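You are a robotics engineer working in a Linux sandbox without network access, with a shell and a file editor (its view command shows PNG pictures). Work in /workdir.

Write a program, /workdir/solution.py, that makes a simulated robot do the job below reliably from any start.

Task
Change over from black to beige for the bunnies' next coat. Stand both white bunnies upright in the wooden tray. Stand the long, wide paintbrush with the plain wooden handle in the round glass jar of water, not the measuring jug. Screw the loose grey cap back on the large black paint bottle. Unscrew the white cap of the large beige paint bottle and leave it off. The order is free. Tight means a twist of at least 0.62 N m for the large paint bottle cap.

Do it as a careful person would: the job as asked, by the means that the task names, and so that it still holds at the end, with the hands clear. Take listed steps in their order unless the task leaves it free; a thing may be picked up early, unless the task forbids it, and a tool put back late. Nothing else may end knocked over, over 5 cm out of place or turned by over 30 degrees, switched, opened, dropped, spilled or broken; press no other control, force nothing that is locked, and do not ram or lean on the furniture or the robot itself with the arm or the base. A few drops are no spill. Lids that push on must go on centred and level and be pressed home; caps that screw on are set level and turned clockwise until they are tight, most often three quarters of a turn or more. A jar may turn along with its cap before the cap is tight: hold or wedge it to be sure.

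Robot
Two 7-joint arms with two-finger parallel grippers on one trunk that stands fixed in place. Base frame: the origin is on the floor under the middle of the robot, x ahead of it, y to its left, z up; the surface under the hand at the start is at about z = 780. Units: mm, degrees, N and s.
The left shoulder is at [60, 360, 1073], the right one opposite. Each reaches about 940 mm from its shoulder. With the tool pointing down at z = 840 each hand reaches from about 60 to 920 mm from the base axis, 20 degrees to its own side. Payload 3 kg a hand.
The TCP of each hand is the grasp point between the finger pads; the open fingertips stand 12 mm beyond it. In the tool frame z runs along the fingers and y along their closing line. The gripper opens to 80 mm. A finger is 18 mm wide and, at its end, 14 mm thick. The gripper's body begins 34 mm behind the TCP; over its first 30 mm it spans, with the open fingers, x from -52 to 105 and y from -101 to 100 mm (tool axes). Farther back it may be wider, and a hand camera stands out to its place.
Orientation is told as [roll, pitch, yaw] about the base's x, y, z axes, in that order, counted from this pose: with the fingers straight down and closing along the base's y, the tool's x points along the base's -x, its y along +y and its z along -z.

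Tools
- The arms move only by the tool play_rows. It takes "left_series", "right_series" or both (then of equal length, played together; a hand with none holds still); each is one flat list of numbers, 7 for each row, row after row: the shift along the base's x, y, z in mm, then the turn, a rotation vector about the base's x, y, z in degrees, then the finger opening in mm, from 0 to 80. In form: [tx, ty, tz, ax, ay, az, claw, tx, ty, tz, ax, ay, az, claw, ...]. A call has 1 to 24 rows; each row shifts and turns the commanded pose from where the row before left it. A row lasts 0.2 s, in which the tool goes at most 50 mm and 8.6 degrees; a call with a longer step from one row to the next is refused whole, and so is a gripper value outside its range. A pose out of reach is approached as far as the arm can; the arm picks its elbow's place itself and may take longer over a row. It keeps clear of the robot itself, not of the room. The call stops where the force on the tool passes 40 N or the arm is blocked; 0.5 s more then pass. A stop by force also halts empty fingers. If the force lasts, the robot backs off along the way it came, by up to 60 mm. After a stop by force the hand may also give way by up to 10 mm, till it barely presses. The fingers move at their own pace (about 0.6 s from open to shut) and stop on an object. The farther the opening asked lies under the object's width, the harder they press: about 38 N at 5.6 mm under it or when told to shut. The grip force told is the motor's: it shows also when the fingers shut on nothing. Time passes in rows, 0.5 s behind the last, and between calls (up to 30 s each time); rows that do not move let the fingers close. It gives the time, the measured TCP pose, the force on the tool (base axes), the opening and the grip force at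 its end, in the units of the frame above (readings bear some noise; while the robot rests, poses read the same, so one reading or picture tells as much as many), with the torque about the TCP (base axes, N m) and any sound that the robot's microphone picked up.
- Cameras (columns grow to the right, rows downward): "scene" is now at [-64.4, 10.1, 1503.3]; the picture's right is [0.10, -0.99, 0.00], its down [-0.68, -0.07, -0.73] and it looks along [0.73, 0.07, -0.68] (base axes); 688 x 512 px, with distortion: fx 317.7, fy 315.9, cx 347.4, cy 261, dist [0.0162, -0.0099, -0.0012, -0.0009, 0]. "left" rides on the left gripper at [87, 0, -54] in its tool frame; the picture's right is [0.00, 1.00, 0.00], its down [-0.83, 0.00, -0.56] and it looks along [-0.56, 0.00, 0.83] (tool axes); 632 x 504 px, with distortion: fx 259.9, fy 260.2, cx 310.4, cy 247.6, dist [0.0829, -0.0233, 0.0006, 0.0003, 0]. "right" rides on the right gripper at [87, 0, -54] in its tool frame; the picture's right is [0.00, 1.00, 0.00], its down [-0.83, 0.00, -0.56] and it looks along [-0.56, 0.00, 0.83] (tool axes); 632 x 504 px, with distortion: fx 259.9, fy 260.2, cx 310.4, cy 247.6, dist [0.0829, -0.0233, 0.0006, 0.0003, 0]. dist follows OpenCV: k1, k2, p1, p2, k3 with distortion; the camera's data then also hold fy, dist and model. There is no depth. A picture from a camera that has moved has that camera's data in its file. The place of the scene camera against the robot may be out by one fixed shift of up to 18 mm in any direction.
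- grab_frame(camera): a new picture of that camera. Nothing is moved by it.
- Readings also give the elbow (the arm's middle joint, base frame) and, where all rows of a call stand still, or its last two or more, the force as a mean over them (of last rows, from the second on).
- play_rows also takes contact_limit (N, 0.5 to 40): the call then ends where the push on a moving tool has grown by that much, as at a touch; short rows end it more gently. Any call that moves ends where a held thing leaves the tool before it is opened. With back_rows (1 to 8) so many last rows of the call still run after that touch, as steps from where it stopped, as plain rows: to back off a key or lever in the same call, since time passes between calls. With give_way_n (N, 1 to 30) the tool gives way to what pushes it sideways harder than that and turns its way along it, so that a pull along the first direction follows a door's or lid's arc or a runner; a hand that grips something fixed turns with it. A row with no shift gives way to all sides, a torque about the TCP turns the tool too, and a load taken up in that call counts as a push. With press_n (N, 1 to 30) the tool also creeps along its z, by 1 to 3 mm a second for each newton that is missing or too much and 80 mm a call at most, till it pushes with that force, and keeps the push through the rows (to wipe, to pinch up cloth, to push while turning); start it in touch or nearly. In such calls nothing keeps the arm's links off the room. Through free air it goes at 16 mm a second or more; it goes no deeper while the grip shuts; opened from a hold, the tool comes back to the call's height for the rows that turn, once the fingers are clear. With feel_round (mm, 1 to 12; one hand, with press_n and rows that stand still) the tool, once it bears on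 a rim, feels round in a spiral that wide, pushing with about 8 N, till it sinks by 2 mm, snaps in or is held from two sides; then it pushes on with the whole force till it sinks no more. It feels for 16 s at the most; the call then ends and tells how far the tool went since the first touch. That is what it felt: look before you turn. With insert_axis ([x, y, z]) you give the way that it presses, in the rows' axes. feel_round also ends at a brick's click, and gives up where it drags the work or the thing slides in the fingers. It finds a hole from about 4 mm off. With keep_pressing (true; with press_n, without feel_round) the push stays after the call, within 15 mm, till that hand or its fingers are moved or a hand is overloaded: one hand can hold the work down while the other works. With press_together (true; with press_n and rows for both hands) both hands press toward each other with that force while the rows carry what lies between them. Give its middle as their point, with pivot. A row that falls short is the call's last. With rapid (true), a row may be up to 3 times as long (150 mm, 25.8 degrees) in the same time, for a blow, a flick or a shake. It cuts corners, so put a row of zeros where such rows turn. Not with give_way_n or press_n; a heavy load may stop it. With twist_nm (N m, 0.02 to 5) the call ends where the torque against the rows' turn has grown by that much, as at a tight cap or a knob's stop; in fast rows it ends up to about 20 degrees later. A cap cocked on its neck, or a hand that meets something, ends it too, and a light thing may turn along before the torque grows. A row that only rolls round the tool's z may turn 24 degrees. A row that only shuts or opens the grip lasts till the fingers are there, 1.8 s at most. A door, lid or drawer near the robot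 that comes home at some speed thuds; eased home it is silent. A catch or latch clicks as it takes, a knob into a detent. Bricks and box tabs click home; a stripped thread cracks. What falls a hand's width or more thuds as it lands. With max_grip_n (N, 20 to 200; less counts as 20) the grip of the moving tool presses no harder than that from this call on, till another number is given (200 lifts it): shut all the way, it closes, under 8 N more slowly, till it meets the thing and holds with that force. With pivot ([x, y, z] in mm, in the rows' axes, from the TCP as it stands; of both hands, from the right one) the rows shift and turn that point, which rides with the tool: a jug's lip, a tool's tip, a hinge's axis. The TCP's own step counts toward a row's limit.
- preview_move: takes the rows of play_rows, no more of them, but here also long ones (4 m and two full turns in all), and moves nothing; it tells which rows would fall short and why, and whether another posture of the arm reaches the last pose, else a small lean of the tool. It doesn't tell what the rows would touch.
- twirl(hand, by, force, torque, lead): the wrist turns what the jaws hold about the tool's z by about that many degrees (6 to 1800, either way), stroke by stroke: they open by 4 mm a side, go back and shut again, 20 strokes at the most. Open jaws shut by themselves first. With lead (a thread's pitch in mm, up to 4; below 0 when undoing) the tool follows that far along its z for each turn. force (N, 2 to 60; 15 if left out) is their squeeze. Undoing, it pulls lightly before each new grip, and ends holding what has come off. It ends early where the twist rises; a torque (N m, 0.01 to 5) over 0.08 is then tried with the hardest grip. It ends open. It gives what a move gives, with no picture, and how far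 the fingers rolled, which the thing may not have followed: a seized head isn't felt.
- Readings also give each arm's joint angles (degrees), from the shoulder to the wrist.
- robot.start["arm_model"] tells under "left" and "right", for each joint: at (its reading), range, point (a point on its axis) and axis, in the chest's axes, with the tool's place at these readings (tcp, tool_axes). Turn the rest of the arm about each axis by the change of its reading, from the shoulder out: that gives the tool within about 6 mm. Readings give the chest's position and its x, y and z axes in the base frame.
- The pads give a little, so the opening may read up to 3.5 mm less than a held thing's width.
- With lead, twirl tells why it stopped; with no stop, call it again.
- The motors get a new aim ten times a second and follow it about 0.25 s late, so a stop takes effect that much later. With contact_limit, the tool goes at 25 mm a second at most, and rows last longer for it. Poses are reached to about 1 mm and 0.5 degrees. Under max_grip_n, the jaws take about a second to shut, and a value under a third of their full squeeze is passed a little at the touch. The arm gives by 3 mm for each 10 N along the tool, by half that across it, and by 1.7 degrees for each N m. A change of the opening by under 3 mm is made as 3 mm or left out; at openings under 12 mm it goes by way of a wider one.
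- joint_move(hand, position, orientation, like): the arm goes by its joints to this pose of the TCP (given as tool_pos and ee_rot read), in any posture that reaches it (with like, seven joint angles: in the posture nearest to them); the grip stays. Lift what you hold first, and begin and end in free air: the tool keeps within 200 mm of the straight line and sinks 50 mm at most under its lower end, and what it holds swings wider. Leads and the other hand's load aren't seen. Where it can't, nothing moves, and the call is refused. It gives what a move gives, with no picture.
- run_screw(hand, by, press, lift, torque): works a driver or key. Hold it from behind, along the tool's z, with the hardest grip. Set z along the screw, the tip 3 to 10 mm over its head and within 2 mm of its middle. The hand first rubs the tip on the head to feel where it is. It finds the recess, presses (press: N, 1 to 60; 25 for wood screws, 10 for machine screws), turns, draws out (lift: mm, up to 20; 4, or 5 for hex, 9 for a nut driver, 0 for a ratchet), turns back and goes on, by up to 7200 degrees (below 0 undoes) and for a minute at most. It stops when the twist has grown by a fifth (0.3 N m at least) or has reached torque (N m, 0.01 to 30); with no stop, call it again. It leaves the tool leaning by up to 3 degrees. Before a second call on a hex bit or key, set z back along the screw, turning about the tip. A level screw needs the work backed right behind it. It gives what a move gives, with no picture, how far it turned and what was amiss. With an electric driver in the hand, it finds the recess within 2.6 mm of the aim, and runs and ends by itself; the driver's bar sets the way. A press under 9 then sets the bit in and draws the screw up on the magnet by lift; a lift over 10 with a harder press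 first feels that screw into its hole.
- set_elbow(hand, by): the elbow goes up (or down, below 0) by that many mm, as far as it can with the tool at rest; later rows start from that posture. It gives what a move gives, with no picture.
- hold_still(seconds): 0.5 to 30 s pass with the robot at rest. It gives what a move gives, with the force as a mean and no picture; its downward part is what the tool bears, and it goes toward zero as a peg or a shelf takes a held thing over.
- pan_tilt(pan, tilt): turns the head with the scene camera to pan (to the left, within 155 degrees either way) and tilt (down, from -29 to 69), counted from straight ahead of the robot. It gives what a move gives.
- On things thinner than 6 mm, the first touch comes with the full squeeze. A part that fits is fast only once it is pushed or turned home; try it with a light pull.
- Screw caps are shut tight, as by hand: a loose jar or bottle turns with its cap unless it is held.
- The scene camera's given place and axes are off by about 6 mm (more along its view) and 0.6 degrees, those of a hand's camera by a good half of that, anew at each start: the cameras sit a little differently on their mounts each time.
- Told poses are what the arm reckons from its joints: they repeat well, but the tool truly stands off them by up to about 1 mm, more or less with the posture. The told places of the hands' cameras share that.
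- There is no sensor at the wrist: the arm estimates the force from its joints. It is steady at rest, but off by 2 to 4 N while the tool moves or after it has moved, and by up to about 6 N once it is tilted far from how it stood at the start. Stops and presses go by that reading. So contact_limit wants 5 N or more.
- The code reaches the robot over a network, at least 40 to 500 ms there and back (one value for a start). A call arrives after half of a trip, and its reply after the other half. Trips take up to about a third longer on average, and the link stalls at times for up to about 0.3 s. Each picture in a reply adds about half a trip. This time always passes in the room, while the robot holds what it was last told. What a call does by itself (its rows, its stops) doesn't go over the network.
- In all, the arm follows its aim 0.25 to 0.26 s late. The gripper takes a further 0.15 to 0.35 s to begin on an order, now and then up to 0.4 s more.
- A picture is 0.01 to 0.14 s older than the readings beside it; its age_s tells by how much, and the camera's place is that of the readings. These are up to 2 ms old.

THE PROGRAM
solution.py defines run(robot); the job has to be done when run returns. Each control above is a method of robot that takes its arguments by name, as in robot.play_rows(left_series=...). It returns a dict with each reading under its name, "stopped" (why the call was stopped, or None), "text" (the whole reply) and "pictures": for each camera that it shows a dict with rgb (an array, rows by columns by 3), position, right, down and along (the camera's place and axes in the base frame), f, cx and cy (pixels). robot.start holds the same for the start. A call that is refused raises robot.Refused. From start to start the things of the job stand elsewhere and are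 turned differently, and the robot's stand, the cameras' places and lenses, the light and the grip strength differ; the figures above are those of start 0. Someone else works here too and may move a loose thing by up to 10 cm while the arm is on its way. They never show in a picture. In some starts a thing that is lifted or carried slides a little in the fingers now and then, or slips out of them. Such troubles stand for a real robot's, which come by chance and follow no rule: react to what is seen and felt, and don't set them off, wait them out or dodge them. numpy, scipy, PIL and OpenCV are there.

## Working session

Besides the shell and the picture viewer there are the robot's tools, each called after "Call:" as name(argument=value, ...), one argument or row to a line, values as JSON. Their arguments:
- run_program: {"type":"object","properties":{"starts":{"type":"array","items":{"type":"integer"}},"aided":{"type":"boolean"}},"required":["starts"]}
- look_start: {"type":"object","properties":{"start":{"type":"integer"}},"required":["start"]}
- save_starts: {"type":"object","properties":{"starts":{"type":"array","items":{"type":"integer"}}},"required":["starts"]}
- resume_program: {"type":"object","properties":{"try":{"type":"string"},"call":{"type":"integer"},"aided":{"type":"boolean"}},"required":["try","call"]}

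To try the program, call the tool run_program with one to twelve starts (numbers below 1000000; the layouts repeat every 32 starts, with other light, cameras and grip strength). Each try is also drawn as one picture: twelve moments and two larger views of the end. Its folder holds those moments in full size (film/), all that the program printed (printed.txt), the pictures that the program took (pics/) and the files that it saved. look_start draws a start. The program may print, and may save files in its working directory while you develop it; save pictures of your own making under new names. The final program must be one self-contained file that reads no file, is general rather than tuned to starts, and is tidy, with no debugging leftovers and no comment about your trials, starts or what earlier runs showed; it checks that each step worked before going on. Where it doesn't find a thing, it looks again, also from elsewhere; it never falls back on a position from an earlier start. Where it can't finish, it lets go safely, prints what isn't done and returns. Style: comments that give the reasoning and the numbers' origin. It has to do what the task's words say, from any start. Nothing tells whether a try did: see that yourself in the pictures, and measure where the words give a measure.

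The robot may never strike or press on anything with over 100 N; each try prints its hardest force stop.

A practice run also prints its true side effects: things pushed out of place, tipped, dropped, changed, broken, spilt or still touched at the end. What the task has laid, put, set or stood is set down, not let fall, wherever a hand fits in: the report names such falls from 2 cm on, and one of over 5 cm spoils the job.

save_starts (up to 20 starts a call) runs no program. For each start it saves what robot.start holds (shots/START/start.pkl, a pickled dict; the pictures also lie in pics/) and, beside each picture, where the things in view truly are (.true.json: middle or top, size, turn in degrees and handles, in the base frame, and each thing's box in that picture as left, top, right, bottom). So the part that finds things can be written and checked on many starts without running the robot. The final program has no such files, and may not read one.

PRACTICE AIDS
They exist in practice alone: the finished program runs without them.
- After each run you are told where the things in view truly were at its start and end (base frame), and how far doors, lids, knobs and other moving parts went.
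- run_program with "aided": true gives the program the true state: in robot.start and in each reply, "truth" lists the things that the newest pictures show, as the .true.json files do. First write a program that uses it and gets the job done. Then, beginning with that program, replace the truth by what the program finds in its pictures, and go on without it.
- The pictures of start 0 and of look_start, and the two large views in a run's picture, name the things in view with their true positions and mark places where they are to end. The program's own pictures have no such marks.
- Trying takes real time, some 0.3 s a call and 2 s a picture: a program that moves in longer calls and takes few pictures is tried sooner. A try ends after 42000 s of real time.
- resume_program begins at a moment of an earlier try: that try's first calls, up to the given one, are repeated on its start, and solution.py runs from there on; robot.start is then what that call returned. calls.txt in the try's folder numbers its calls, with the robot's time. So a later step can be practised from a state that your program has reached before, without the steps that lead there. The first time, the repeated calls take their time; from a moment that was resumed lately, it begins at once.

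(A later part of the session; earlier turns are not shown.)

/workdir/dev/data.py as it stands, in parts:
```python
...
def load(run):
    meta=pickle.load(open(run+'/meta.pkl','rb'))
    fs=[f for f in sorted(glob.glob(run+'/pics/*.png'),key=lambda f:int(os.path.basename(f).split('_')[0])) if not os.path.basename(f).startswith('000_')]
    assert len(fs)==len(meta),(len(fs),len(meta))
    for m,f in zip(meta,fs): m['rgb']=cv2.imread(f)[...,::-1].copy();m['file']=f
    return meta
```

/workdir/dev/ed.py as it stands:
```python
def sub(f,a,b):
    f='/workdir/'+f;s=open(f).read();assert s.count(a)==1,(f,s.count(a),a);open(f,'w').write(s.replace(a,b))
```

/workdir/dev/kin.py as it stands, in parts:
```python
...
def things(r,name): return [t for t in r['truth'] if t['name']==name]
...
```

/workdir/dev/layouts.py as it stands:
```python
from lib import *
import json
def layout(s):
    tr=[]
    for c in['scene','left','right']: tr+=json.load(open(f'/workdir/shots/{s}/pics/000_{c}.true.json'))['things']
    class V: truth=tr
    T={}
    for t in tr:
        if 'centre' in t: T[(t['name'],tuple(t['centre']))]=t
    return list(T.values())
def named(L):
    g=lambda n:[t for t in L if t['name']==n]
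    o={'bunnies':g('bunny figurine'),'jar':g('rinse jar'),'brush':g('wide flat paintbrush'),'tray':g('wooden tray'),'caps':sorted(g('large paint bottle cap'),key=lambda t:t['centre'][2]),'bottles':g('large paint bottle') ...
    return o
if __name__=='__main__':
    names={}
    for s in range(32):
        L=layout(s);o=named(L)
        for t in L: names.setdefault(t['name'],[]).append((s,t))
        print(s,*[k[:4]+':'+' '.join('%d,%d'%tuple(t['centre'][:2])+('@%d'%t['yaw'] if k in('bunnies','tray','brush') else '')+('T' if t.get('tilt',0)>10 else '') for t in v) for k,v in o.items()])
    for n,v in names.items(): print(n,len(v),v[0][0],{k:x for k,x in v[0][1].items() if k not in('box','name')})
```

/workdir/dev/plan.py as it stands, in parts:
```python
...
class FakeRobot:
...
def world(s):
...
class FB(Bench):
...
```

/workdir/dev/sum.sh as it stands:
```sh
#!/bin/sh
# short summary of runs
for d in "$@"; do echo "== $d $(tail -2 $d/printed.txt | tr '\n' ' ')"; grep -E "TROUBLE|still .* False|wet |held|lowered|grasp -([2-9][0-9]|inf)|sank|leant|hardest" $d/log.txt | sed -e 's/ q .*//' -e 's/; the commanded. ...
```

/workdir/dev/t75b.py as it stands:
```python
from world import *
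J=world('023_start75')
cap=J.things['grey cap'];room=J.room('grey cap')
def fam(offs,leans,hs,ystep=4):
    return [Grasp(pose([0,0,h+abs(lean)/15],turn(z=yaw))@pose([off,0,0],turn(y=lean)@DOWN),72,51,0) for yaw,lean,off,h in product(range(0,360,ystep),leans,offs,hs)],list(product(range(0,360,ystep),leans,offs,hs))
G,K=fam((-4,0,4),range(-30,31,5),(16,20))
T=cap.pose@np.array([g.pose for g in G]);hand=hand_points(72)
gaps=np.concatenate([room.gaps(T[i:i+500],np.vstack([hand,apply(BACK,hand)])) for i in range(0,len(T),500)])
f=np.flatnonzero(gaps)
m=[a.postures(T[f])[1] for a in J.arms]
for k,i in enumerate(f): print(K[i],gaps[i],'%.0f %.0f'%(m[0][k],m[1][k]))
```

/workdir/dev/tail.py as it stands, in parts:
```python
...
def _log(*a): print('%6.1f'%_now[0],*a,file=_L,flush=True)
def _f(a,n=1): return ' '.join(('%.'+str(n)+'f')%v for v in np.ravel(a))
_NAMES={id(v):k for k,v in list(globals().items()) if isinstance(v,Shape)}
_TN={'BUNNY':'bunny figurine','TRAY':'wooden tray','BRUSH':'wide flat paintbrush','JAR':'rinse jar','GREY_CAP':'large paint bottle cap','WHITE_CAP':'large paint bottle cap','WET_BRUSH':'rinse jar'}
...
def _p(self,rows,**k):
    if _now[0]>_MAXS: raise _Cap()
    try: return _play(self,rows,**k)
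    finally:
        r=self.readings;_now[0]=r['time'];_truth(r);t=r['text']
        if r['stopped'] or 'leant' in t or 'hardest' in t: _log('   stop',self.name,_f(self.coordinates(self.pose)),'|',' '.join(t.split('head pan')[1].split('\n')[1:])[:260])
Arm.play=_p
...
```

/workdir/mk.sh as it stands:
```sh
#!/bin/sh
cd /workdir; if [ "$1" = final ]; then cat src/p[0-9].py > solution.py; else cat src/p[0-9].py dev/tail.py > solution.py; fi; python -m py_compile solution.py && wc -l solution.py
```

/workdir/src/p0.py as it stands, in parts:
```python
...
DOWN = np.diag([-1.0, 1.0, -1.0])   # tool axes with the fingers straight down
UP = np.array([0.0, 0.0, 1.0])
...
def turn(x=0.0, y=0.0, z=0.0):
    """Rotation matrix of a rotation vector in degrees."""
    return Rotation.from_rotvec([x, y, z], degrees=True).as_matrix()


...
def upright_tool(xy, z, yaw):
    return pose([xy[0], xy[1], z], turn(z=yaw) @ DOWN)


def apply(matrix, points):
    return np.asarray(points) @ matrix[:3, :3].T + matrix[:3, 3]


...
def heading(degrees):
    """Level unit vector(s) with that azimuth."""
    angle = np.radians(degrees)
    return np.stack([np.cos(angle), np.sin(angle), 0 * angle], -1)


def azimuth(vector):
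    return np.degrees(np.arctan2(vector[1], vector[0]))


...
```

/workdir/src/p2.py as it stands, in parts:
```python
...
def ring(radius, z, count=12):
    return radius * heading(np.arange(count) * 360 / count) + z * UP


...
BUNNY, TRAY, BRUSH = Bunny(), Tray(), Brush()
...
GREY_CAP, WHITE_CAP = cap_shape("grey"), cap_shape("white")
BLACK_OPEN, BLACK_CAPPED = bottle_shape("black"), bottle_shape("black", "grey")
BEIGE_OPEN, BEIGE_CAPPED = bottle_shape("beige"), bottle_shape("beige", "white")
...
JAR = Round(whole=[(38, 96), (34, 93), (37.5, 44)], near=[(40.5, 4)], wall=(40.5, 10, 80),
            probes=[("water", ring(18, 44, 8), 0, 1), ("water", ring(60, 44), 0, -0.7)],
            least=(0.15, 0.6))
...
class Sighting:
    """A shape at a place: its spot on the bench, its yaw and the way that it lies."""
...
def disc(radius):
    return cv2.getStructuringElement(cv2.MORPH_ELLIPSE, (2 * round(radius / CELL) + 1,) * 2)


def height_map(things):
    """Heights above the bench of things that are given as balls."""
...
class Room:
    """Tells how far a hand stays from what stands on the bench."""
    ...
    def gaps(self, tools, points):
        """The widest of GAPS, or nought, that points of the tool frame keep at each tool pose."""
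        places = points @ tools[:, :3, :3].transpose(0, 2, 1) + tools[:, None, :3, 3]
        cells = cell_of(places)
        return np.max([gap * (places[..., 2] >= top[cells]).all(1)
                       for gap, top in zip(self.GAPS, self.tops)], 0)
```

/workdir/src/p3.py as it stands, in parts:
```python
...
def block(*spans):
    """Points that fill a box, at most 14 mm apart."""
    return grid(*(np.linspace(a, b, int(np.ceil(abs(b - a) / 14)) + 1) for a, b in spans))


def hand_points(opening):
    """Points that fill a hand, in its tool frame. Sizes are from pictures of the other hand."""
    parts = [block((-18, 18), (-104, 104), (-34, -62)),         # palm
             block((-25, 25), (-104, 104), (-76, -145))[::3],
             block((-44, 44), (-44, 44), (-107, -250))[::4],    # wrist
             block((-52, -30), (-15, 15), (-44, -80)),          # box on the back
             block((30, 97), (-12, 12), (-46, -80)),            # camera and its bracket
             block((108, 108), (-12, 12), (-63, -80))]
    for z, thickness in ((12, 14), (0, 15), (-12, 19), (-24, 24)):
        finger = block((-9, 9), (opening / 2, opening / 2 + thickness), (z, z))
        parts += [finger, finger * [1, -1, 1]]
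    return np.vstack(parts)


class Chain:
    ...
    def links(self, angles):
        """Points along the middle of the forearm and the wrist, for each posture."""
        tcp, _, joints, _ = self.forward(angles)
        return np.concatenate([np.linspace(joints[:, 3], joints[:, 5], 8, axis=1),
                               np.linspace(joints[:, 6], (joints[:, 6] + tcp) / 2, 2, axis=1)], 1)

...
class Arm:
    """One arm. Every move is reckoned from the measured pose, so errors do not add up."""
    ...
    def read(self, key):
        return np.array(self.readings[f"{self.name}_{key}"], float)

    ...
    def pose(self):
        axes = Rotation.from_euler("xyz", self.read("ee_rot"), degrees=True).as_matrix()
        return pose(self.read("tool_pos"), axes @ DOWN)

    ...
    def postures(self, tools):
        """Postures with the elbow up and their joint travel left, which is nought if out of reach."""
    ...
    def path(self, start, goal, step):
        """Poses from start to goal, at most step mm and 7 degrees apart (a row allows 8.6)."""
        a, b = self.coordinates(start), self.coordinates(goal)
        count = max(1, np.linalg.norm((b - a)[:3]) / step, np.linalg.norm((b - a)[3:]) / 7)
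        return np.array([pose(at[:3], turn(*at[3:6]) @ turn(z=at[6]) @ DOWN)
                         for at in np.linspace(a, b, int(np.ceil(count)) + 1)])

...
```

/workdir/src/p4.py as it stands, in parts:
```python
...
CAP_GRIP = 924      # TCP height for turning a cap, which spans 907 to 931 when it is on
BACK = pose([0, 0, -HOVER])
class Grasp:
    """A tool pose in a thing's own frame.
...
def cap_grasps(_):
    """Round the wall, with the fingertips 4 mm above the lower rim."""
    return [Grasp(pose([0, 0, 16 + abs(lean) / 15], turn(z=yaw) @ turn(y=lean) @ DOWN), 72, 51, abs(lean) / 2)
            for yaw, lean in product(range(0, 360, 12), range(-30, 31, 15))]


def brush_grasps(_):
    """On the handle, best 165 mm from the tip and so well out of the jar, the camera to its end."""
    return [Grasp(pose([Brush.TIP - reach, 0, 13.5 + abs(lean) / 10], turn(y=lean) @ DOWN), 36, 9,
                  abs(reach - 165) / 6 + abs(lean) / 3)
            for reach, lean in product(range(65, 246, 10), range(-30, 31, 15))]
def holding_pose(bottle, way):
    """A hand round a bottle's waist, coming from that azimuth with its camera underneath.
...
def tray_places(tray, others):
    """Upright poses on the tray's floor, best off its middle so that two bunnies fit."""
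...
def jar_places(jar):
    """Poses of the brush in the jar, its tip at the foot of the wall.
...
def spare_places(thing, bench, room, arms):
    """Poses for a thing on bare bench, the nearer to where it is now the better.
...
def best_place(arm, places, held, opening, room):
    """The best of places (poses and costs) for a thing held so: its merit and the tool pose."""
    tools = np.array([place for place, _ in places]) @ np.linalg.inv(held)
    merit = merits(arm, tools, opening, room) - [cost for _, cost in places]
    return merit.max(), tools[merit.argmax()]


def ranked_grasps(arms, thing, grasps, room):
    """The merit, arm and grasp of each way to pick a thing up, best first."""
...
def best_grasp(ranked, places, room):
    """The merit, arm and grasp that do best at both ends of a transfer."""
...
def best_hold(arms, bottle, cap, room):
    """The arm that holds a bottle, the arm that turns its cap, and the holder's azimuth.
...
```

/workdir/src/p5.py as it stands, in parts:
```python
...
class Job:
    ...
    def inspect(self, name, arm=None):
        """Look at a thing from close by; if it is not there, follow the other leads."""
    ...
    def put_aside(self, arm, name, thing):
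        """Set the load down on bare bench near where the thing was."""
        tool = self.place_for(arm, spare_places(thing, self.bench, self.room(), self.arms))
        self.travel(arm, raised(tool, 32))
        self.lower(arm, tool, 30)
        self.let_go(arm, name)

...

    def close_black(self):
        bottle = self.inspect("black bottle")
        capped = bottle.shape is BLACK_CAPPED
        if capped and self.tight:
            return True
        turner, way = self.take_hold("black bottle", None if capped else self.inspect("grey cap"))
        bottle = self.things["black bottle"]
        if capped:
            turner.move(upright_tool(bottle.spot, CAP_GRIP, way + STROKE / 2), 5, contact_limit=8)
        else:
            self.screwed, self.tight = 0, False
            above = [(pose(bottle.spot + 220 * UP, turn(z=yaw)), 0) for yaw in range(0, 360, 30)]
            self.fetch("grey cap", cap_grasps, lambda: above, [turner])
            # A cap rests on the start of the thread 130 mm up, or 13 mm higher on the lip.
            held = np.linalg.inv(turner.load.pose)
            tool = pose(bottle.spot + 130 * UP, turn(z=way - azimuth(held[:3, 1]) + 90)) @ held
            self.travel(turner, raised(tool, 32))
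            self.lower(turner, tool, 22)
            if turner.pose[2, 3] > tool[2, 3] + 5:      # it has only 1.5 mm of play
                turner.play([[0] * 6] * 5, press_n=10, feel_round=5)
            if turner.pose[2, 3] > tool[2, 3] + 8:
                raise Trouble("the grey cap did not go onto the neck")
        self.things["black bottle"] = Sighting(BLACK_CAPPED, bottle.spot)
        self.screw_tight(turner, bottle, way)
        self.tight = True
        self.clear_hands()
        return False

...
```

View /tmp/a.png

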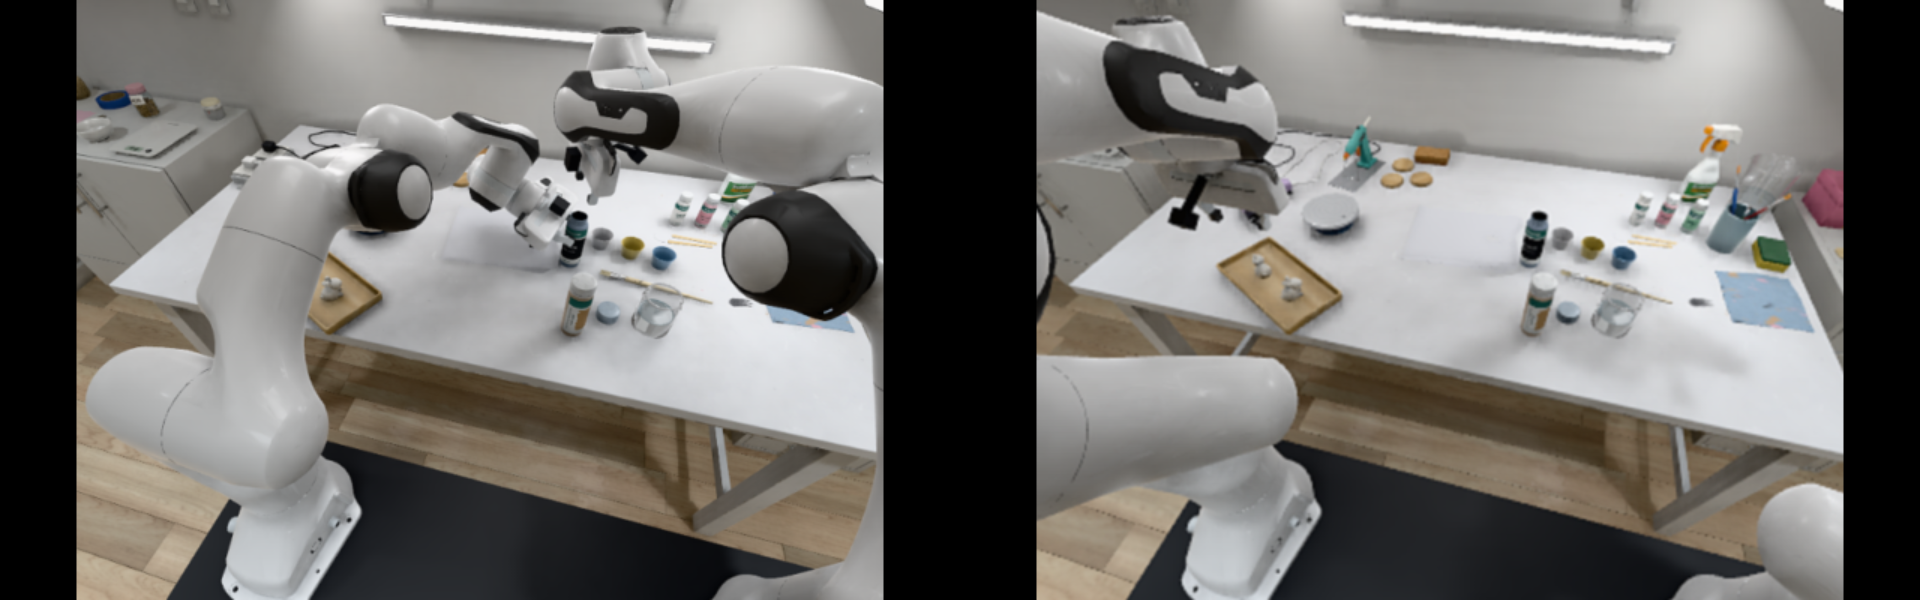

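```bash
cd /workdir && python - <<'E'
import sys;sys.path.insert(0,'dev')
from ed import sub
sub('src/p3.py','''             block((-44, 44), (-44, 44), (-107, -250))[::4],    # wrist
''','''             ring(31, -90),                                     # flange and wrist
             *(ring(45, z, 20) for z in range(-107, -260, -25)),
''')
sub('src/p4.py','''    """Round the wall, with the fingertips 4 mm above the lower rim."""
    return [Grasp(pose([0, 0, 16 + abs(lean) / 15], turn(z=yaw) @ turn(y=lean) @ DOWN), 72, 51, abs(lean) / 2)
            for yaw, lean in product(range(0, 360, 12), range(-30, 31, 15))]
''','''    """Round the wall, with the fingertips 4 mm above the lower rim.

    Between the jar and a bottle only a few degrees of yaw may be free, so the family
    is fine, and the cap may sit a little off the middle of the 18 mm wide pads.
    """
    return [Grasp(pose(axes=turn(z=yaw)) @ pose([aside, 0, 16 + abs(lean) / 15], turn(y=lean) @ DOWN),
                  72, 51, abs(lean) / 2 + abs(aside))
            for yaw, lean, aside in product(range(0, 360, 4), range(-30, 31, 6), (-4, 0, 4))]
''')
E
cd dev; cat > sweepcap.py <<'E'
from lib import *
from plan import FakeRobot
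st=pickle.load(open('/workdir/shots/1/start.pkl','rb'));arms=[Arm(FakeRobot(st),h) for h in('left','right')]
rng=np.random.default_rng(1);bad=0
from layouts import layout,named
D=[]
for s in range(32):
    o=named(layout(s));k=np.array(o['brush'][0]['centre'][:2])-[535,-306];c=k+[420,-200]
    D.append((round(np.linalg.norm(o['jar'][0]['centre'][:2]-c)),round(min(np.linalg.norm(b['centre'][:2]-c) for b in o['bottles']))))
print(sorted(D))
for n in range(40):
    k=np.array([rng.choice([0,50,100,150]),rng.choice([-50,0,50,100,150]),780]);c=k+[420,-200,0]
    a,b=rng.uniform(0,360,2);cap=Sighting(GREY_CAP,c);black=Sighting(BLACK_OPEN,k+[577,-98,0])
    if abs((a-b+180)%360-180)<100: b=a+rng.uniform(100,260)
    room=Room(height_map([black,Sighting(JAR,c+93*heading(a)),Sighting(BEIGE_CAPPED,c+93*heading(b))]))
    t=time.time();r=[ranked_grasps([arm],cap,cap_grasps(cap),room)[0] for arm in arms]
    print('%4.0f %4.0f sep %4.0f'%(a,b,abs((a-b+180)%360-180)),'left %.0f right %.0f'%(r[0][0],r[1][0]),'%.1fs'%((time.time()-t)/2),end=' | ' if n%2==0 else '\n')
E
python sweepcap.py; python t75b.py | awk '$5>3' | head
```

```text
[(93, 93), (100, 187), (119, 155), (119, 185), (137, 187), (138, 140), (161, 187), (161, 187), (161, 187), (161, 187), (161, 187), (170, 151), (177, 139), (194, 161), (199, 144), (201, 187), (232, 135), (234, 159), (242, 187), (260, 163), (267, 187), (276, 187), (282, 138), (295, 187), (303, 98), (326, 187), (330, 165), (350, 187), (368, 134), (369, 153), (377, 187), (387, 125)]
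 342  594 sep  108 left -24 right -14 0.4s |  152  298 sep  146 left -30 right -19 0.3s
 198   10 sep  172 left -20 right -10 0.3s |  194  420 sep  134 left -26 right -19 0.3s
 163   48 sep  115 left -29 right -19 0.3s |   73  293 sep  140 left -26 right -16 0.3s
 175  353 sep  178 left -23 right -12 0.3s |  261  405 sep  144 left -19 right -16 0.3s
 349  186 sep  163 left -36 right -19 0.3s |  224  423 sep  162 left -36 right -23 0.3s
  14  190 sep  176 left -13 right -10 0.3s |   22  231 sep  152 left -26 right -19 0.3s
 213   94 sep  120 left -22 right -20 0.3s |  183  404 sep  140 left -22 right -19 0.3s
 295  521 sep  134 left -33 right -21 0.3s |  289   69 sep  140 left -35 right -19 0.3s
 308  548 sep  120 left -29 right -13 0.3s |   99  302 sep  157 left -26 right -16 0.3s
 301  101 sep  161 left -25 right -16 0.3s |  230  484 sep  106 left -23 right -13 0.3s
 174  322 sep  149 left -45 right -16 0.3s |  212    9 sep  157 left -26 right -16 0.3s
 331  573 sep  118 left -23 right -16 0.3s |   88  277 sep  172 left -18 right -11 0.3s
 299  531 sep  128 left -41 right -28 0.3s |  135  346 sep  149 left -33 right -16 0.3s
 143    2 sep  141 left -33 right -16 0.3s |  152   38 sep  113 left -27 right -14 0.3s
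 137  261 sep  124 left -23 right -19 0.3s |  155  312 sep  157 left -23 right -16 0.3s
 292  123 sep  169 left -19 right -15 0.3s |   71  210 sep  139 left -37 right -19 0.3s
  26  248 sep  138 left -30 right -24 0.3s |   46  214 sep  167 left -22 right -12 0.3s
 164  398 sep  126 left -23 right -16 0.3s |  131  290 sep  159 left -26 right -19 0.3s
  73  223 sep  150 left -45 right -24 0.3s |  208  350 sep  142 left -32 right -19 0.3s
 285  480 sep  164 left -25 right -19 0.3s |  248  361 sep  112 left -18 right -15 0.3s
(128, 0, 4, 16) 6 19 52
(128, 0, 4, 20) 6 19 52
(128, 5, -4, 16) 6 19 52
(128, 5, -4, 20) 6 19 52
(272, -5, -4, 16) 6 55 4
(272, -5, -4, 20) 6 56 4
(276, -5, -4, 16) 6 55 8
(276, -5, -4, 20) 6 56 8
```

```bash
cd /workdir/dev; cat > plan2.py <<'E'
from plan import *
def clear(W,C,n):
    others=height_map([v for m,v in W.items() if m!=n]+[C])
    me=np.uint8(height_map([W[n]])>0)
    return not (cv2.dilate(me,disc(15))&(others>0)).any() and W[n].spot[0]>W['black'].spot[0]-300-(0 if n!='black' else 999)
def job(s,rng=None):
    arms,W,C=world(s);out=[];k=W['black'].spot-[577,-98,0];B=FB(k);B.front=k[0]+220
    if 'tray' not in W: W['tray']=Sighting(TRAY,W['black'].spot+[-200,450,0],90)
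    if rng:
        for n in rng.permutation(list(W))[:3]:
            old=W[n]
            for _ in range(20):
                W[n]=Sighting(old.shape,old.spot+rng.uniform(30,100)*heading(rng.uniform(0,360)),old.yaw+rng.uniform(-20,20),old.rest)
                if clear(W,C,n): break
            else: W[n]=old
    holder=[]
    room=lambda *ex:Room(height_map([v for n,v in W.items() if n not in ex]+[C]+holder))
    def fetch(n,G,P,A):
        for _ in range(4):
            R=room(n);rk=ranked_grasps(A,W[n],G(W[n]),R);Q=P();m,arm,g=best_grasp(rk,Q,R);direct=m>-40
            if not direct:
                Q2=spare_places(W[n],B,R,A);o=best_grasp(rk,Q2,R);direct=m>o[0]-15
                if not direct: (m,arm,g),Q=o,Q2
            if arm is None: out.append(n+' NONE');return
            p=best_place(arm,Q,np.linalg.inv(g.pose),g.opening,R)[1]@np.linalg.inv(g.pose);sh=W[n].shape
            out.append('%s %.0f%s%s'%(n,m,arm.name[0],'' if direct else '*'))
            rest=int(np.argmax([w[2,:3]@p[2,:3] for w in sh.rests]));f=p@np.linalg.inv(sh.rests[rest]);W[n]=Sighting(sh,[*f[:2,3],780],azimuth(f[:,0]),rest)
            if direct: return
        out.append(n+' NONE4')
    for n in('b0','b1'): fetch(n,bunny_grasps,lambda:[] if W[n].rest else tray_places(W['tray'],[v for m,v in W.items() if m in('b0','b1') and m!=n]),arms)
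    for n in('black','beige'):
        try: h,t,way=best_hold(arms,W[n],W['cap'] if n=='black' else None,room(n))
        except Trouble: out.append(n+' NONE');W.pop('cap',0);continue
        tool=holding_pose(W[n],way);out.append('%s %d g%d m%d'%(n,way,room(n).gaps(tool[None],hand_points(80))[0],h.postures(tool[None])[1][0]))
        class H: balls=[(*p,8) for p in apply(tool,hand_points(48))]+[(*p,60) for p in h.chain.links(h.postures(tool[None])[0])[0][:-1]]
        holder.append(H)
        if n=='black':
            fetch('cap',cap_grasps,lambda:[(pose(W[n].spot+220*UP,turn(z=y)),0) for y in range(0,360,30)],[t]);W.pop('cap')
        else:
            cap=Sighting(WHITE_CAP,W[n].spot+130*UP);R=room();m,tl=best_place(t,spare_places(cap,B,R,arms),np.linalg.inv(upright_tool(cap.spot,CAP_GRIP,0))@cap.pose,72,R)
            out.append('wcap %.0f'%m if m>-999 else 'wcap NONE');W['wcap']=Sighting(WHITE_CAP,[*tl[:2,3],780])
        holder.clear()
    fetch('brush',brush_grasps,lambda:jar_places(W['jar']),arms)
    return out,W
if __name__=='__main__':
    for s in range(int(sys.argv[1]),int(sys.argv[2])):
        print(s,' | '.join(job(s%32,np.random.default_rng(s) if s>=32 else None)[0]),flush=True)
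E
export OMP_NUM_THREADS=1; (timeout 560 python plan2.py 0 96 > /tmp/p1.txt 2>&1 &) ; timeout 560 python plan2.py 96 192 > /tmp/p2.txt 2>&1; sleep 5; head -32 /tmp/p1.txt; wc -l /tmp/p?.txt; grep -h -E "NONE|Error" /tmp/p?.txt
```

```text
0 b0 -12l | b1 -11l | black 75 g24 m37 | cap -3r | beige -82 g24 m27 | wcap -13 | brush -30r
1 b0 -4l | b1 -8l | black 75 g24 m37 | cap -0r | beige -75 g24 m27 | wcap -14 | brush -7r
2 b0 0l | b1 -5l | black 75 g24 m43 | cap -3r | beige 82 g24 m33 | wcap -12 | brush -7r
3 b0 -10l | b1 -9l | black 75 g24 m37 | cap -3r | beige 75 g24 m39 | wcap -7 | brush -7r
4 b0 -2l | b1 -1l | black 75 g24 m35 | cap 0r | beige 82 g24 m39 | wcap -11 | brush -13r
5 b0 -9l | b1 -17l* | b1 -11l | black 75 g24 m39 | cap -1r | beige 67 g24 m24 | wcap -15 | brush -7r
6 b0 -5l | b1 -3l | black 75 g24 m40 | cap 0r | beige -82 g24 m43 | wcap -18 | brush -21r
7 b0 -4l | b1 -4l | black 67 g12 m44 | cap -3r | beige 82 g12 m42 | wcap -7 | brush -7r
8 b0 -19l | b1 -5l | black 75 g24 m38 | cap 0r | beige -52 g9 m26 | wcap -10 | brush -7r
9 b0 -4l | b1 -9l | black 75 g24 m40 | cap 0r | beige 82 g24 m41 | wcap -8 | brush -7r
10 b0 -7l | b1 -12l | black 75 g24 m37 | cap -0r | beige -82 g24 m38 | wcap -9 | brush -7r
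11 b0 0l | b1 -8l | black 75 g24 m38 | cap -16r | beige 82 g24 m42 | wcap -10 | brush -10r
12 b0 -7l | b1 -9l | black 75 g24 m35 | cap -4r | beige -75 g24 m22 | wcap -11 | brush -7r
13 b0 -4l | b1 -10l | black 67 g24 m41 | cap 0r | beige 82 g24 m43 | wcap -7 | brush -7r
14 b0 -14l | b1 -5l | black 75 g24 m39 | cap 0r | beige -82 g24 m39 | wcap -12 | brush -7r
15 b0 -4l | b1 -2l | black 75 g24 m39 | cap 0r | beige -82 g9 m47 | wcap -7 | brush -7r
16 b0 -3l | b1 -12l | black 75 g24 m42 | cap -3r | beige -82 g24 m28 | wcap -18 | brush -7r
17 b0 -17l | b1 -2l | black 75 g24 m36 | cap 0r | beige 82 g24 m37 | wcap -12 | brush -7r
18 b0 -7l | b1 -9l | black 75 g24 m35 | cap -4r | beige -75 g24 m25 | wcap -13 | brush -7r
19 b0 -3l | b1 -5l | black 75 g24 m39 | cap 0r | beige 82 g24 m43 | wcap -8 | brush -7r
20 b0 -0l | b1 -2l | black 75 g24 m39 | cap 0r | beige 82 g24 m39 | wcap -8 | brush -7r
21 b0 -3l | b1 -13l | black 67 g24 m43 | cap -0r | beige -112 g24 m28 | wcap -21 | brush -7r
22 b0 -3l | b1 -4l | black 75 g24 m42 | cap -3r | beige -82 g24 m35 | wcap -13 | brush -27r
23 b0 -8l | b1 -9l | black 75 g24 m37 | cap -3r | beige 82 g24 m35 | wcap -11 | brush -7r
24 b0 0l | b1 -4l | black 75 g24 m30 | cap 0r | beige -82 g18 m33 | wcap -8 | brush -7r
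25 b0 -3l | b1 -2l | black 75 g24 m36 | cap 0r | beige 82 g24 m42 | wcap -8 | brush -27r
26 b0 -5l | b1 -11l | black 75 g24 m41 | cap -0r | beige -60 g24 m12 | wcap -9 | brush -7r
27 b0 -1l | b1 -2l | black 75 g24 m30 | cap 0r | beige -82 g24 m44 | wcap -8 | brush -7r
28 b0 -7l | b1 -9l | black 75 g24 m39 | cap -1r | beige -82 g24 m35 | wcap -13 | brush -7r
29 b0 -7l | b1 -9l | black 75 g24 m37 | cap -3r | beige 82 g24 m29 | wcap -11 | brush -7r
30 b0 -9l | b1 -5l | black 52 g24 m32 | cap -7r | beige 82 g24 m46 | wcap -7 | brush -10r
31 b0 -1l | b1 -7l | black 75 g24 m41 | cap -0r | beige -82 g24 m41 | wcap -11 | brush -8r
   95 /tmp/p1.txt
   96 /tmp/p2.txt
  191 total
62 b0 -26l | b1 -4l | black -105 g12 m30 | cap NONE | beige 82 g24 m43 | wcap -9 | brush -15r
107 b0 0l | b1 -23l | black -105 g12 m30 | cap NONE | beige 82 g24 m42 | wcap -10 | brush -10r
117 b0 -3l | b1 -9l | black NONE | beige 127 g12 m10 | wcap -8 | brush 0r
118 b0 -3l | b1 -4l | black NONE | beige -82 g24 m33 | wcap -10 | brush -8r
131 b0 NONE | b1 -13l | black 112 g9 m31 | cap 0r | beige -82 g24 m40 | wcap -13 | brush -7r
163 b0 -7l | b1 -9l | black -97 g12 m39 | cap NONE | beige 90 g24 m43 | wcap -8 | brush -7r
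```

```bash
cd /workdir/dev; cat > t2.py <<'E'
from plan2 import *
ims=[]
import plan2
for s in map(int,sys.argv[1:]):
    arms,W,C=world(s%32);rng=np.random.default_rng(s)
    if 'tray' not in W: W['tray']=Sighting(TRAY,W['black'].spot+[-200,450,0],90)
    for n in rng.permutation(list(W))[:3]:
        old=W[n]
        for _ in range(20):
            W[n]=Sighting(old.shape,old.spot+rng.uniform(30,100)*heading(rng.uniform(0,360)),old.yaw+rng.uniform(-20,20),old.rest)
            if clear(W,C,n): break
        else: W[n]=old
    h=height_map(list(W.values())+[C])
    im=cv2.applyColorMap(np.uint8(np.clip(h,0,160)*1.3+40*(h>0)),cv2.COLORMAP_JET)[40:260,130:430][::-1,::-1].copy()
    cv2.putText(im,str(s),(5,15),0,.5,(255,255,255));ims.append(cv2.copyMakeBorder(im,1,1,1,1,0))
cv2.imwrite('/tmp/a.png',np.vstack([np.hstack(ims[:3]),np.hstack(ims[3:])]))
E
python t2.py 62 107 163 117 118 131; cd ..; grep -h -A6 "still .* False" runs/02[13]*/log.txt | grep -E "still|inspect" | cut -c1-120 | head -30; sh dev/sum.sh runs/023* | grep -v -E "lowered|held|TROUBLE there"
```

```text
 171.0 still tray False
 601.2 still brush False
 880.0 still brush False
 610.2 still brush False
 641.9 still brush False
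 654.3 inspect brush BRUSH(560 -248 780 y98 r0 c1.14 e0.69) err 3.0 4.5
== runs/023_start65 All done. time 754 cpu 44 pictures 63 
 744.1 wet True WET_BRUSH(333 -253 780 y358 r0 c0.65 e1.21) err 0.0 -0.8
0.35 0.66 0.69 0.83 0.85 0.93 1.04 
== runs/023_start75 DEV CAP time 815 cpu 111 pictures 98 
 267.4 grasp -inf None
 267.4 grasp -inf None
 404.5 grasp -inf None
 404.5 grasp -inf None
 540.2 grasp -inf None
 540.2 grasp -inf None
 677.6 grasp -inf None
 677.6 grasp -inf None
 814.6 grasp -inf None
 814.6 grasp -inf None

== runs/023_start76 All done. time 1218 cpu 126 pictures 107 
 135.9 TROUBLE the load slipped out of the left hand
 280.7 TROUBLE the load slipped out of the left hand
 399.0 grasp -inf None
 399.0 grasp -30 ('left', '2 3 20', 'cost 0')
 524.2 grasp -inf None
 587.3 grasp -24 ('left', '-12 0 29', 'cost 10')
1208.5 wet True WET_BRUSH(362 -443 780 y358 r0 c0.63 e1.04) err 0.5 -1.0
0.31 0.51 0.58 0.57 0.58 0.61 0.68 0.85 1.01 
== runs/023_start78 All done. time 794 cpu 45 pictures 73 
 610.2 still brush False
 641.9 still brush False
 785.8 wet True WET_BRUSH(370 -544 780 y7 r0 c0.51 e0.78) err 1.2 1.0
0.28 0.64 0.66 0.66 0.68 0.77 0.76 0.94 
== runs/023_start80 All done. time 825 cpu 42 pictures 63 
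 814.6 wet True WET_BRUSH(367 -306 780 y-1 r0 c0.72 e1.05) err 1.0 -0.5
0.48 0.67 0.78 0.93 0.96 0.96 1.14 
== runs/023_start82 All done. time 768 cpu 47 pictures 63 
 147.8 grasp -25 ('left', '-12 0 29', 'cost 7')
 760.0 wet True WET_BRUSH(332 -586 780 y1 r0 c0.80 e0.77) err 0.8 3.0
0.37 0.58 0.49 0.57 0.65 0.9 
== runs/023_start83 All done. time 710 cpu 40 pictures 63 
 700.6 wet True WET_BRUSH(391 -392 780 y-1 r0 c0.80 e0.76) err 0.8 1.5
0.44 0.74 0.83 0.94 1.02 
== runs/023_start84 All done. time 724 cpu 41 pictures 63 
 714.8 wet True WET_BRUSH(487 -481 780 y-1 r0 c0.72 e0.98) err 0.8 -1.0
0.18 0.55 0.69 0.79 0.86 
== runs/023_start87 All done. time 736 cpu 48 pictures 63 
 726.3 wet True WET_BRUSH(344 -420 780 y-2 r0 c0.75 e1.11) err -0.5 0.0
0.37 0.71 0.9 0.88 0.99 
== runs/023_start88 All done. time 711 cpu 42 pictures 63 
 701.8 wet True WET_BRUSH(413 -316 780 y358 r0 c0.61 e0.66) err 0.0 -1.5
0.19 0.53 0.5 0.58 0.66 0.91 
```

View /tmp/a.png

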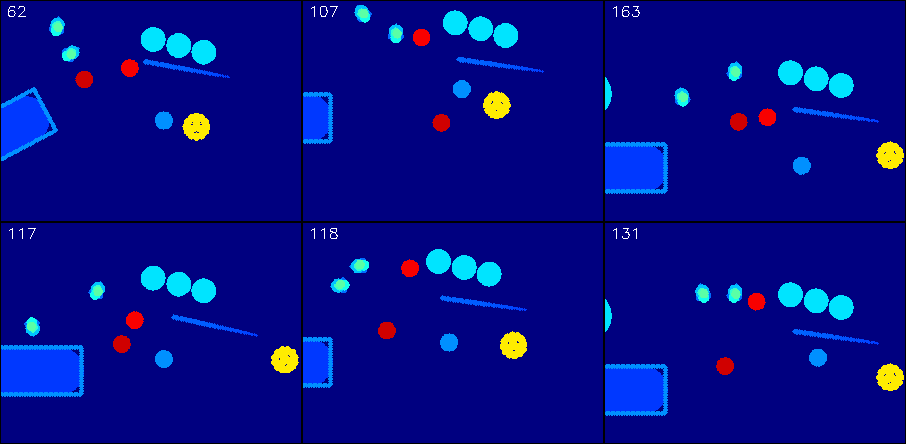

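```bash
cd /workdir/dev; cat > t3.py <<'E'
from plan2 import *
for s in map(int,sys.argv[1:]):
    arms,W,C=world(s%32);rng=np.random.default_rng(s)
    if 'tray' not in W: W['tray']=Sighting(TRAY,W['black'].spot+[-200,450,0],90)
    for n in rng.permutation(list(W))[:3 if s>31 else 0]:
        old=W[n]
        for _ in range(20):
            W[n]=Sighting(old.shape,old.spot+rng.uniform(30,100)*heading(rng.uniform(0,360)),old.yaw+rng.uniform(-20,20),old.rest)
            if clear(W,C,n): break
        else: W[n]=old
    R=Room(height_map([v for n,v in W.items() if n not in('b0','b1','black')]+[C]));b=W['black']
    print(s,b.spot,W['beige'].spot,W['cap'].spot)
    for h in arms:
        ways=h.side*np.arange(0,226,15);T=np.array([holding_pose(b,w) for w in ways]);hand=hand_points(80)
        print(' ',h.name[0],' '.join('%d:g%d/m%d'%x for x in zip(ways,R.gaps(T,np.vstack([hand,apply(BACK,hand)])),h.postures(T)[1])))
E
python t3.py 62 107 163 117 118 30
```

```text
62 [677.   2. 780.] [642.9  138.57 780.  ] [ 520. -100.  780.]
  l 0:g18/m0 15:g18/m0 30:g3/m0 45:g0/m14 60:g0/m38 75:g0/m41 90:g0/m35 105:g0/m30 120:g0/m34 135:g0/m0 150:g0/m0 165:g0/m0 180:g6/m0 195:g18/m0 210:g9/m0 225:g9/m1
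  r 0:g18/m0 -15:g0/m0 -30:g0/m0 -45:g0/m14 -60:g0/m38 -75:g0/m41 -90:g0/m35 -105:g12/m30 -120:g24/m34 -135:g9/m0 -150:g9/m0 -165:g18/m0 -180:g6/m0 -195:g0/m0 -210:g0/m0 -225:g0/m1
107 [768.98  32.75 780.  ] [513. -27. 780.] [613.93 -88.27 780.  ]
  l 0:g24/m0 15:g24/m0 30:g24/m0 45:g24/m0 60:g24/m0 75:g24/m29 90:g24/m38 105:g24/m31 120:g24/m27 135:g24/m3 150:g24/m0 165:g24/m0 180:g3/m9 195:g0/m0 210:g12/m0 225:g12/m4
  r 0:g24/m0 -15:g24/m0 -30:g12/m0 -45:g0/m0 -60:g0/m0 -75:g0/m23 -90:g0/m36 -105:g12/m30 -120:g3/m26 -135:g12/m3 -150:g12/m0 -165:g0/m1 -180:g3/m0 -195:g24/m0 -210:g24/m4 -225:g24/m8
163 [529.6  -98.91 780.  ] [516.03 -12.21 780.  ] [ 384.23 -201.7   780.  ]
  l 0:g6/m0 15:g0/m18 30:g0/m39 45:g0/m45 60:g0/m42 75:g0/m38 90:g0/m35 105:g0/m37 120:g0/m0 135:g0/m0 150:g0/m0 165:g0/m0 180:g0/m0 195:g3/m0 210:g6/m0 225:g9/m0
  r 0:g6/m38 -15:g0/m45 -30:g0/m49 -45:g0/m48 -60:g0/m48 -75:g0/m48 -90:g0/m42 -105:g18/m36 -120:g24/m31 -135:g9/m9 -150:g6/m0 -165:g3/m0 -180:g0/m0 -195:g0/m0 -210:g0/m0 -225:g0/m0
117 [587.07 -13.11 780.  ] [515.  26. 780.] [ 470. -100.  780.]
  l 0:g6/m0 15:g24/m0 30:g9/m34 45:g0/m45 60:g0/m44 75:g0/m41 90:g0/m37 105:g0/m36 120:g0/m25 135:g0/m0 150:g0/m0 165:g0/m0 180:g0/m0 195:g0/m0 210:g0/m0 225:g0/m0
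  r 0:g6/m0 -15:g0/m0 -30:g0/m36 -45:g0/m46 -60:g0/m45 -75:g3/m42 -90:g0/m38 -105:g0/m37 -120:g0/m28 -135:g0/m0 -150:g0/m0 -165:g0/m0 -180:g0/m0 -195:g0/m0 -210:g0/m0 -225:g0/m0
118 [742.35  67.33 780.  ] [555.66 136.82 780.  ] [520. -50. 780.]
  l 0:g24/m0 15:g24/m0 30:g24/m0 45:g24/m0 60:g24/m17 75:g24/m38 90:g24/m38 105:g24/m32 120:g0/m28 135:g0/m1 150:g0/m0 165:g0/m0 180:g0/m2 195:g0/m0 210:g18/m0 225:g6/m2
  r 0:g24/m0 -15:g24/m0 -30:g12/m0 -45:g0/m0 -60:g0/m0 -75:g0/m29 -90:g0/m36 -105:g0/m29 -120:g9/m0 -135:g6/m0 -150:g18/m0 -165:g0/m3 -180:g0/m0 -195:g0/m0 -210:g0/m5 -225:g0/m8
30 [677.   2. 780.] [571. 127. 780.] [ 520. -100.  780.]
  l 0:g18/m0 15:g24/m0 30:g24/m0 45:g24/m14 60:g18/m38 75:g0/m41 90:g0/m35 105:g0/m30 120:g0/m34 135:g0/m0 150:g0/m0 165:g0/m0 180:g0/m0 195:g12/m0 210:g9/m0 225:g9/m1
  r 0:g18/m0 -15:g0/m0 -30:g0/m0 -45:g0/m14 -60:g0/m38 -75:g0/m41 -90:g3/m35 -105:g0/m30 -120:g3/m34 -135:g9/m0 -150:g9/m0 -165:g12/m0 -180:g0/m0 -195:g0/m0 -210:g0/m0 -225:g0/m1
```

```bash
cd /workdir && python - <<'E'
import sys;sys.path.insert(0,'dev')
from ed import sub
sub('src/p5.py','''    def close_black(self):
''','''    def cap_at_hand(self):
        """The loose grey cap; if the holding arm would cover it, it is first moved across."""
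        bottle, cap = self.things["black bottle"], self.inspect("grey cap")
        _, turner, _ = best_hold(self.arms, bottle, cap, self.room("black bottle"))
        if turner.side * (cap.spot[1] - bottle.spot[1]) > -20:
            return cap
        across = Sighting(GREY_CAP, bottle.spot + [-150, 150 * turner.side, 0])
        places = spare_places(across, self.bench, self.room("grey cap"), self.arms)
        self.put_aside(self.fetch("grey cap", cap_grasps, lambda: places, self.arms), "grey cap", across)
        return self.inspect("grey cap")

    def close_black(self):
''')
sub('src/p5.py','''None if capped else self.inspect("grey cap"))''','''None if capped else self.cap_at_hand())''')
sub('dev/tail.py','''        if r['stopped'] or''','''        if self.load:
            L=self.load;n=_NAMES[id(L.shape)];P=self.pose@L.pose;c=apply(P,[0,0,{'BUNNY':29.5,'BRUSH':5}.get(n,12)]);ts=[x for x in r.get('truth') or [] if x['name']==_TN[n] and 'centre' in x]
            if ts:
                x=min(ts,key=lambda x:np.linalg.norm(c-x['centre']));d=np.r_[(x['centre']-c)@self.pose[:3,:3],x['tilt']-np.degrees(np.arccos(min(1,P[2,2])))]
                if np.abs(d-getattr(L,'dev',0)).max()>4 and np.abs(d[:3]).max()<70: L.dev=d;_log('  SLID',n,_f(d,0),'opening',self.read('opening'),'of',L.width)
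        if r['stopped'] or''')
E
sed -i 's/TROUBLE|still/SLID|TROUBLE|still/' dev/sum.sh; ./mk.sh; grep -E "TRUE bunny|lowered|grip left" runs/023_start82/log.txt | head -24 | cut -c1-100
```

```text
1624 solution.py
   0.0       TRUE bunny figurine 630 7 810 yaw 134.0 tilt 0
   0.0       TRUE bunny figurine 693 149 810 yaw 1.0 tilt 0
 115.7   grip left 25.5 F 45.2 T 0.11
 117.8       TRUE bunny figurine 693 149 834 yaw 1.0 tilt 0
 119.3       TRUE bunny figurine 693 149 879 yaw 1.0 tilt 0
 124.2       TRUE bunny figurine 396 326 879 yaw -124.0 tilt 1
 125.8       TRUE bunny figurine 395 325 866 yaw -125.0 tilt 1
 128.2       TRUE bunny figurine 394 326 841 yaw -125.0 tilt 0
 132.6       TRUE bunny figurine 394 326 815 yaw -125.0 tilt 0
 132.6 lowered -0.5 0.2 -0.9
 174.7   grip left 25.7 F 45.2 T 0.14
 176.8       TRUE bunny figurine 629 6 835 yaw 135.0 tilt 1
 178.3       TRUE bunny figurine 629 6 879 yaw 135.0 tilt 1
 186.6       TRUE bunny figurine 308 345 879 yaw -4.0 tilt 1
 188.2       TRUE bunny figurine 308 347 865 yaw -3.0 tilt 1
 190.7       TRUE bunny figurine 309 346 841 yaw -3.0 tilt 1
 195.1       TRUE bunny figurine 309 346 815 yaw -4.0 tilt 1
 195.1 lowered -0.1 0.4 0.0
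 252.8   grip left 47.8 F 44.2 T 0.19
 304.2 lowered 0.1 0.3 0.2
 467.0   grip left 51.1 F 45.3 T 0.2
 480.6   grip left 51.1 F 45.6 T 0.05
 491.1   grip left 51.1 F 45.0 T -0.01
 501.6   grip left 51.1 F 45.1 T 0.03
```

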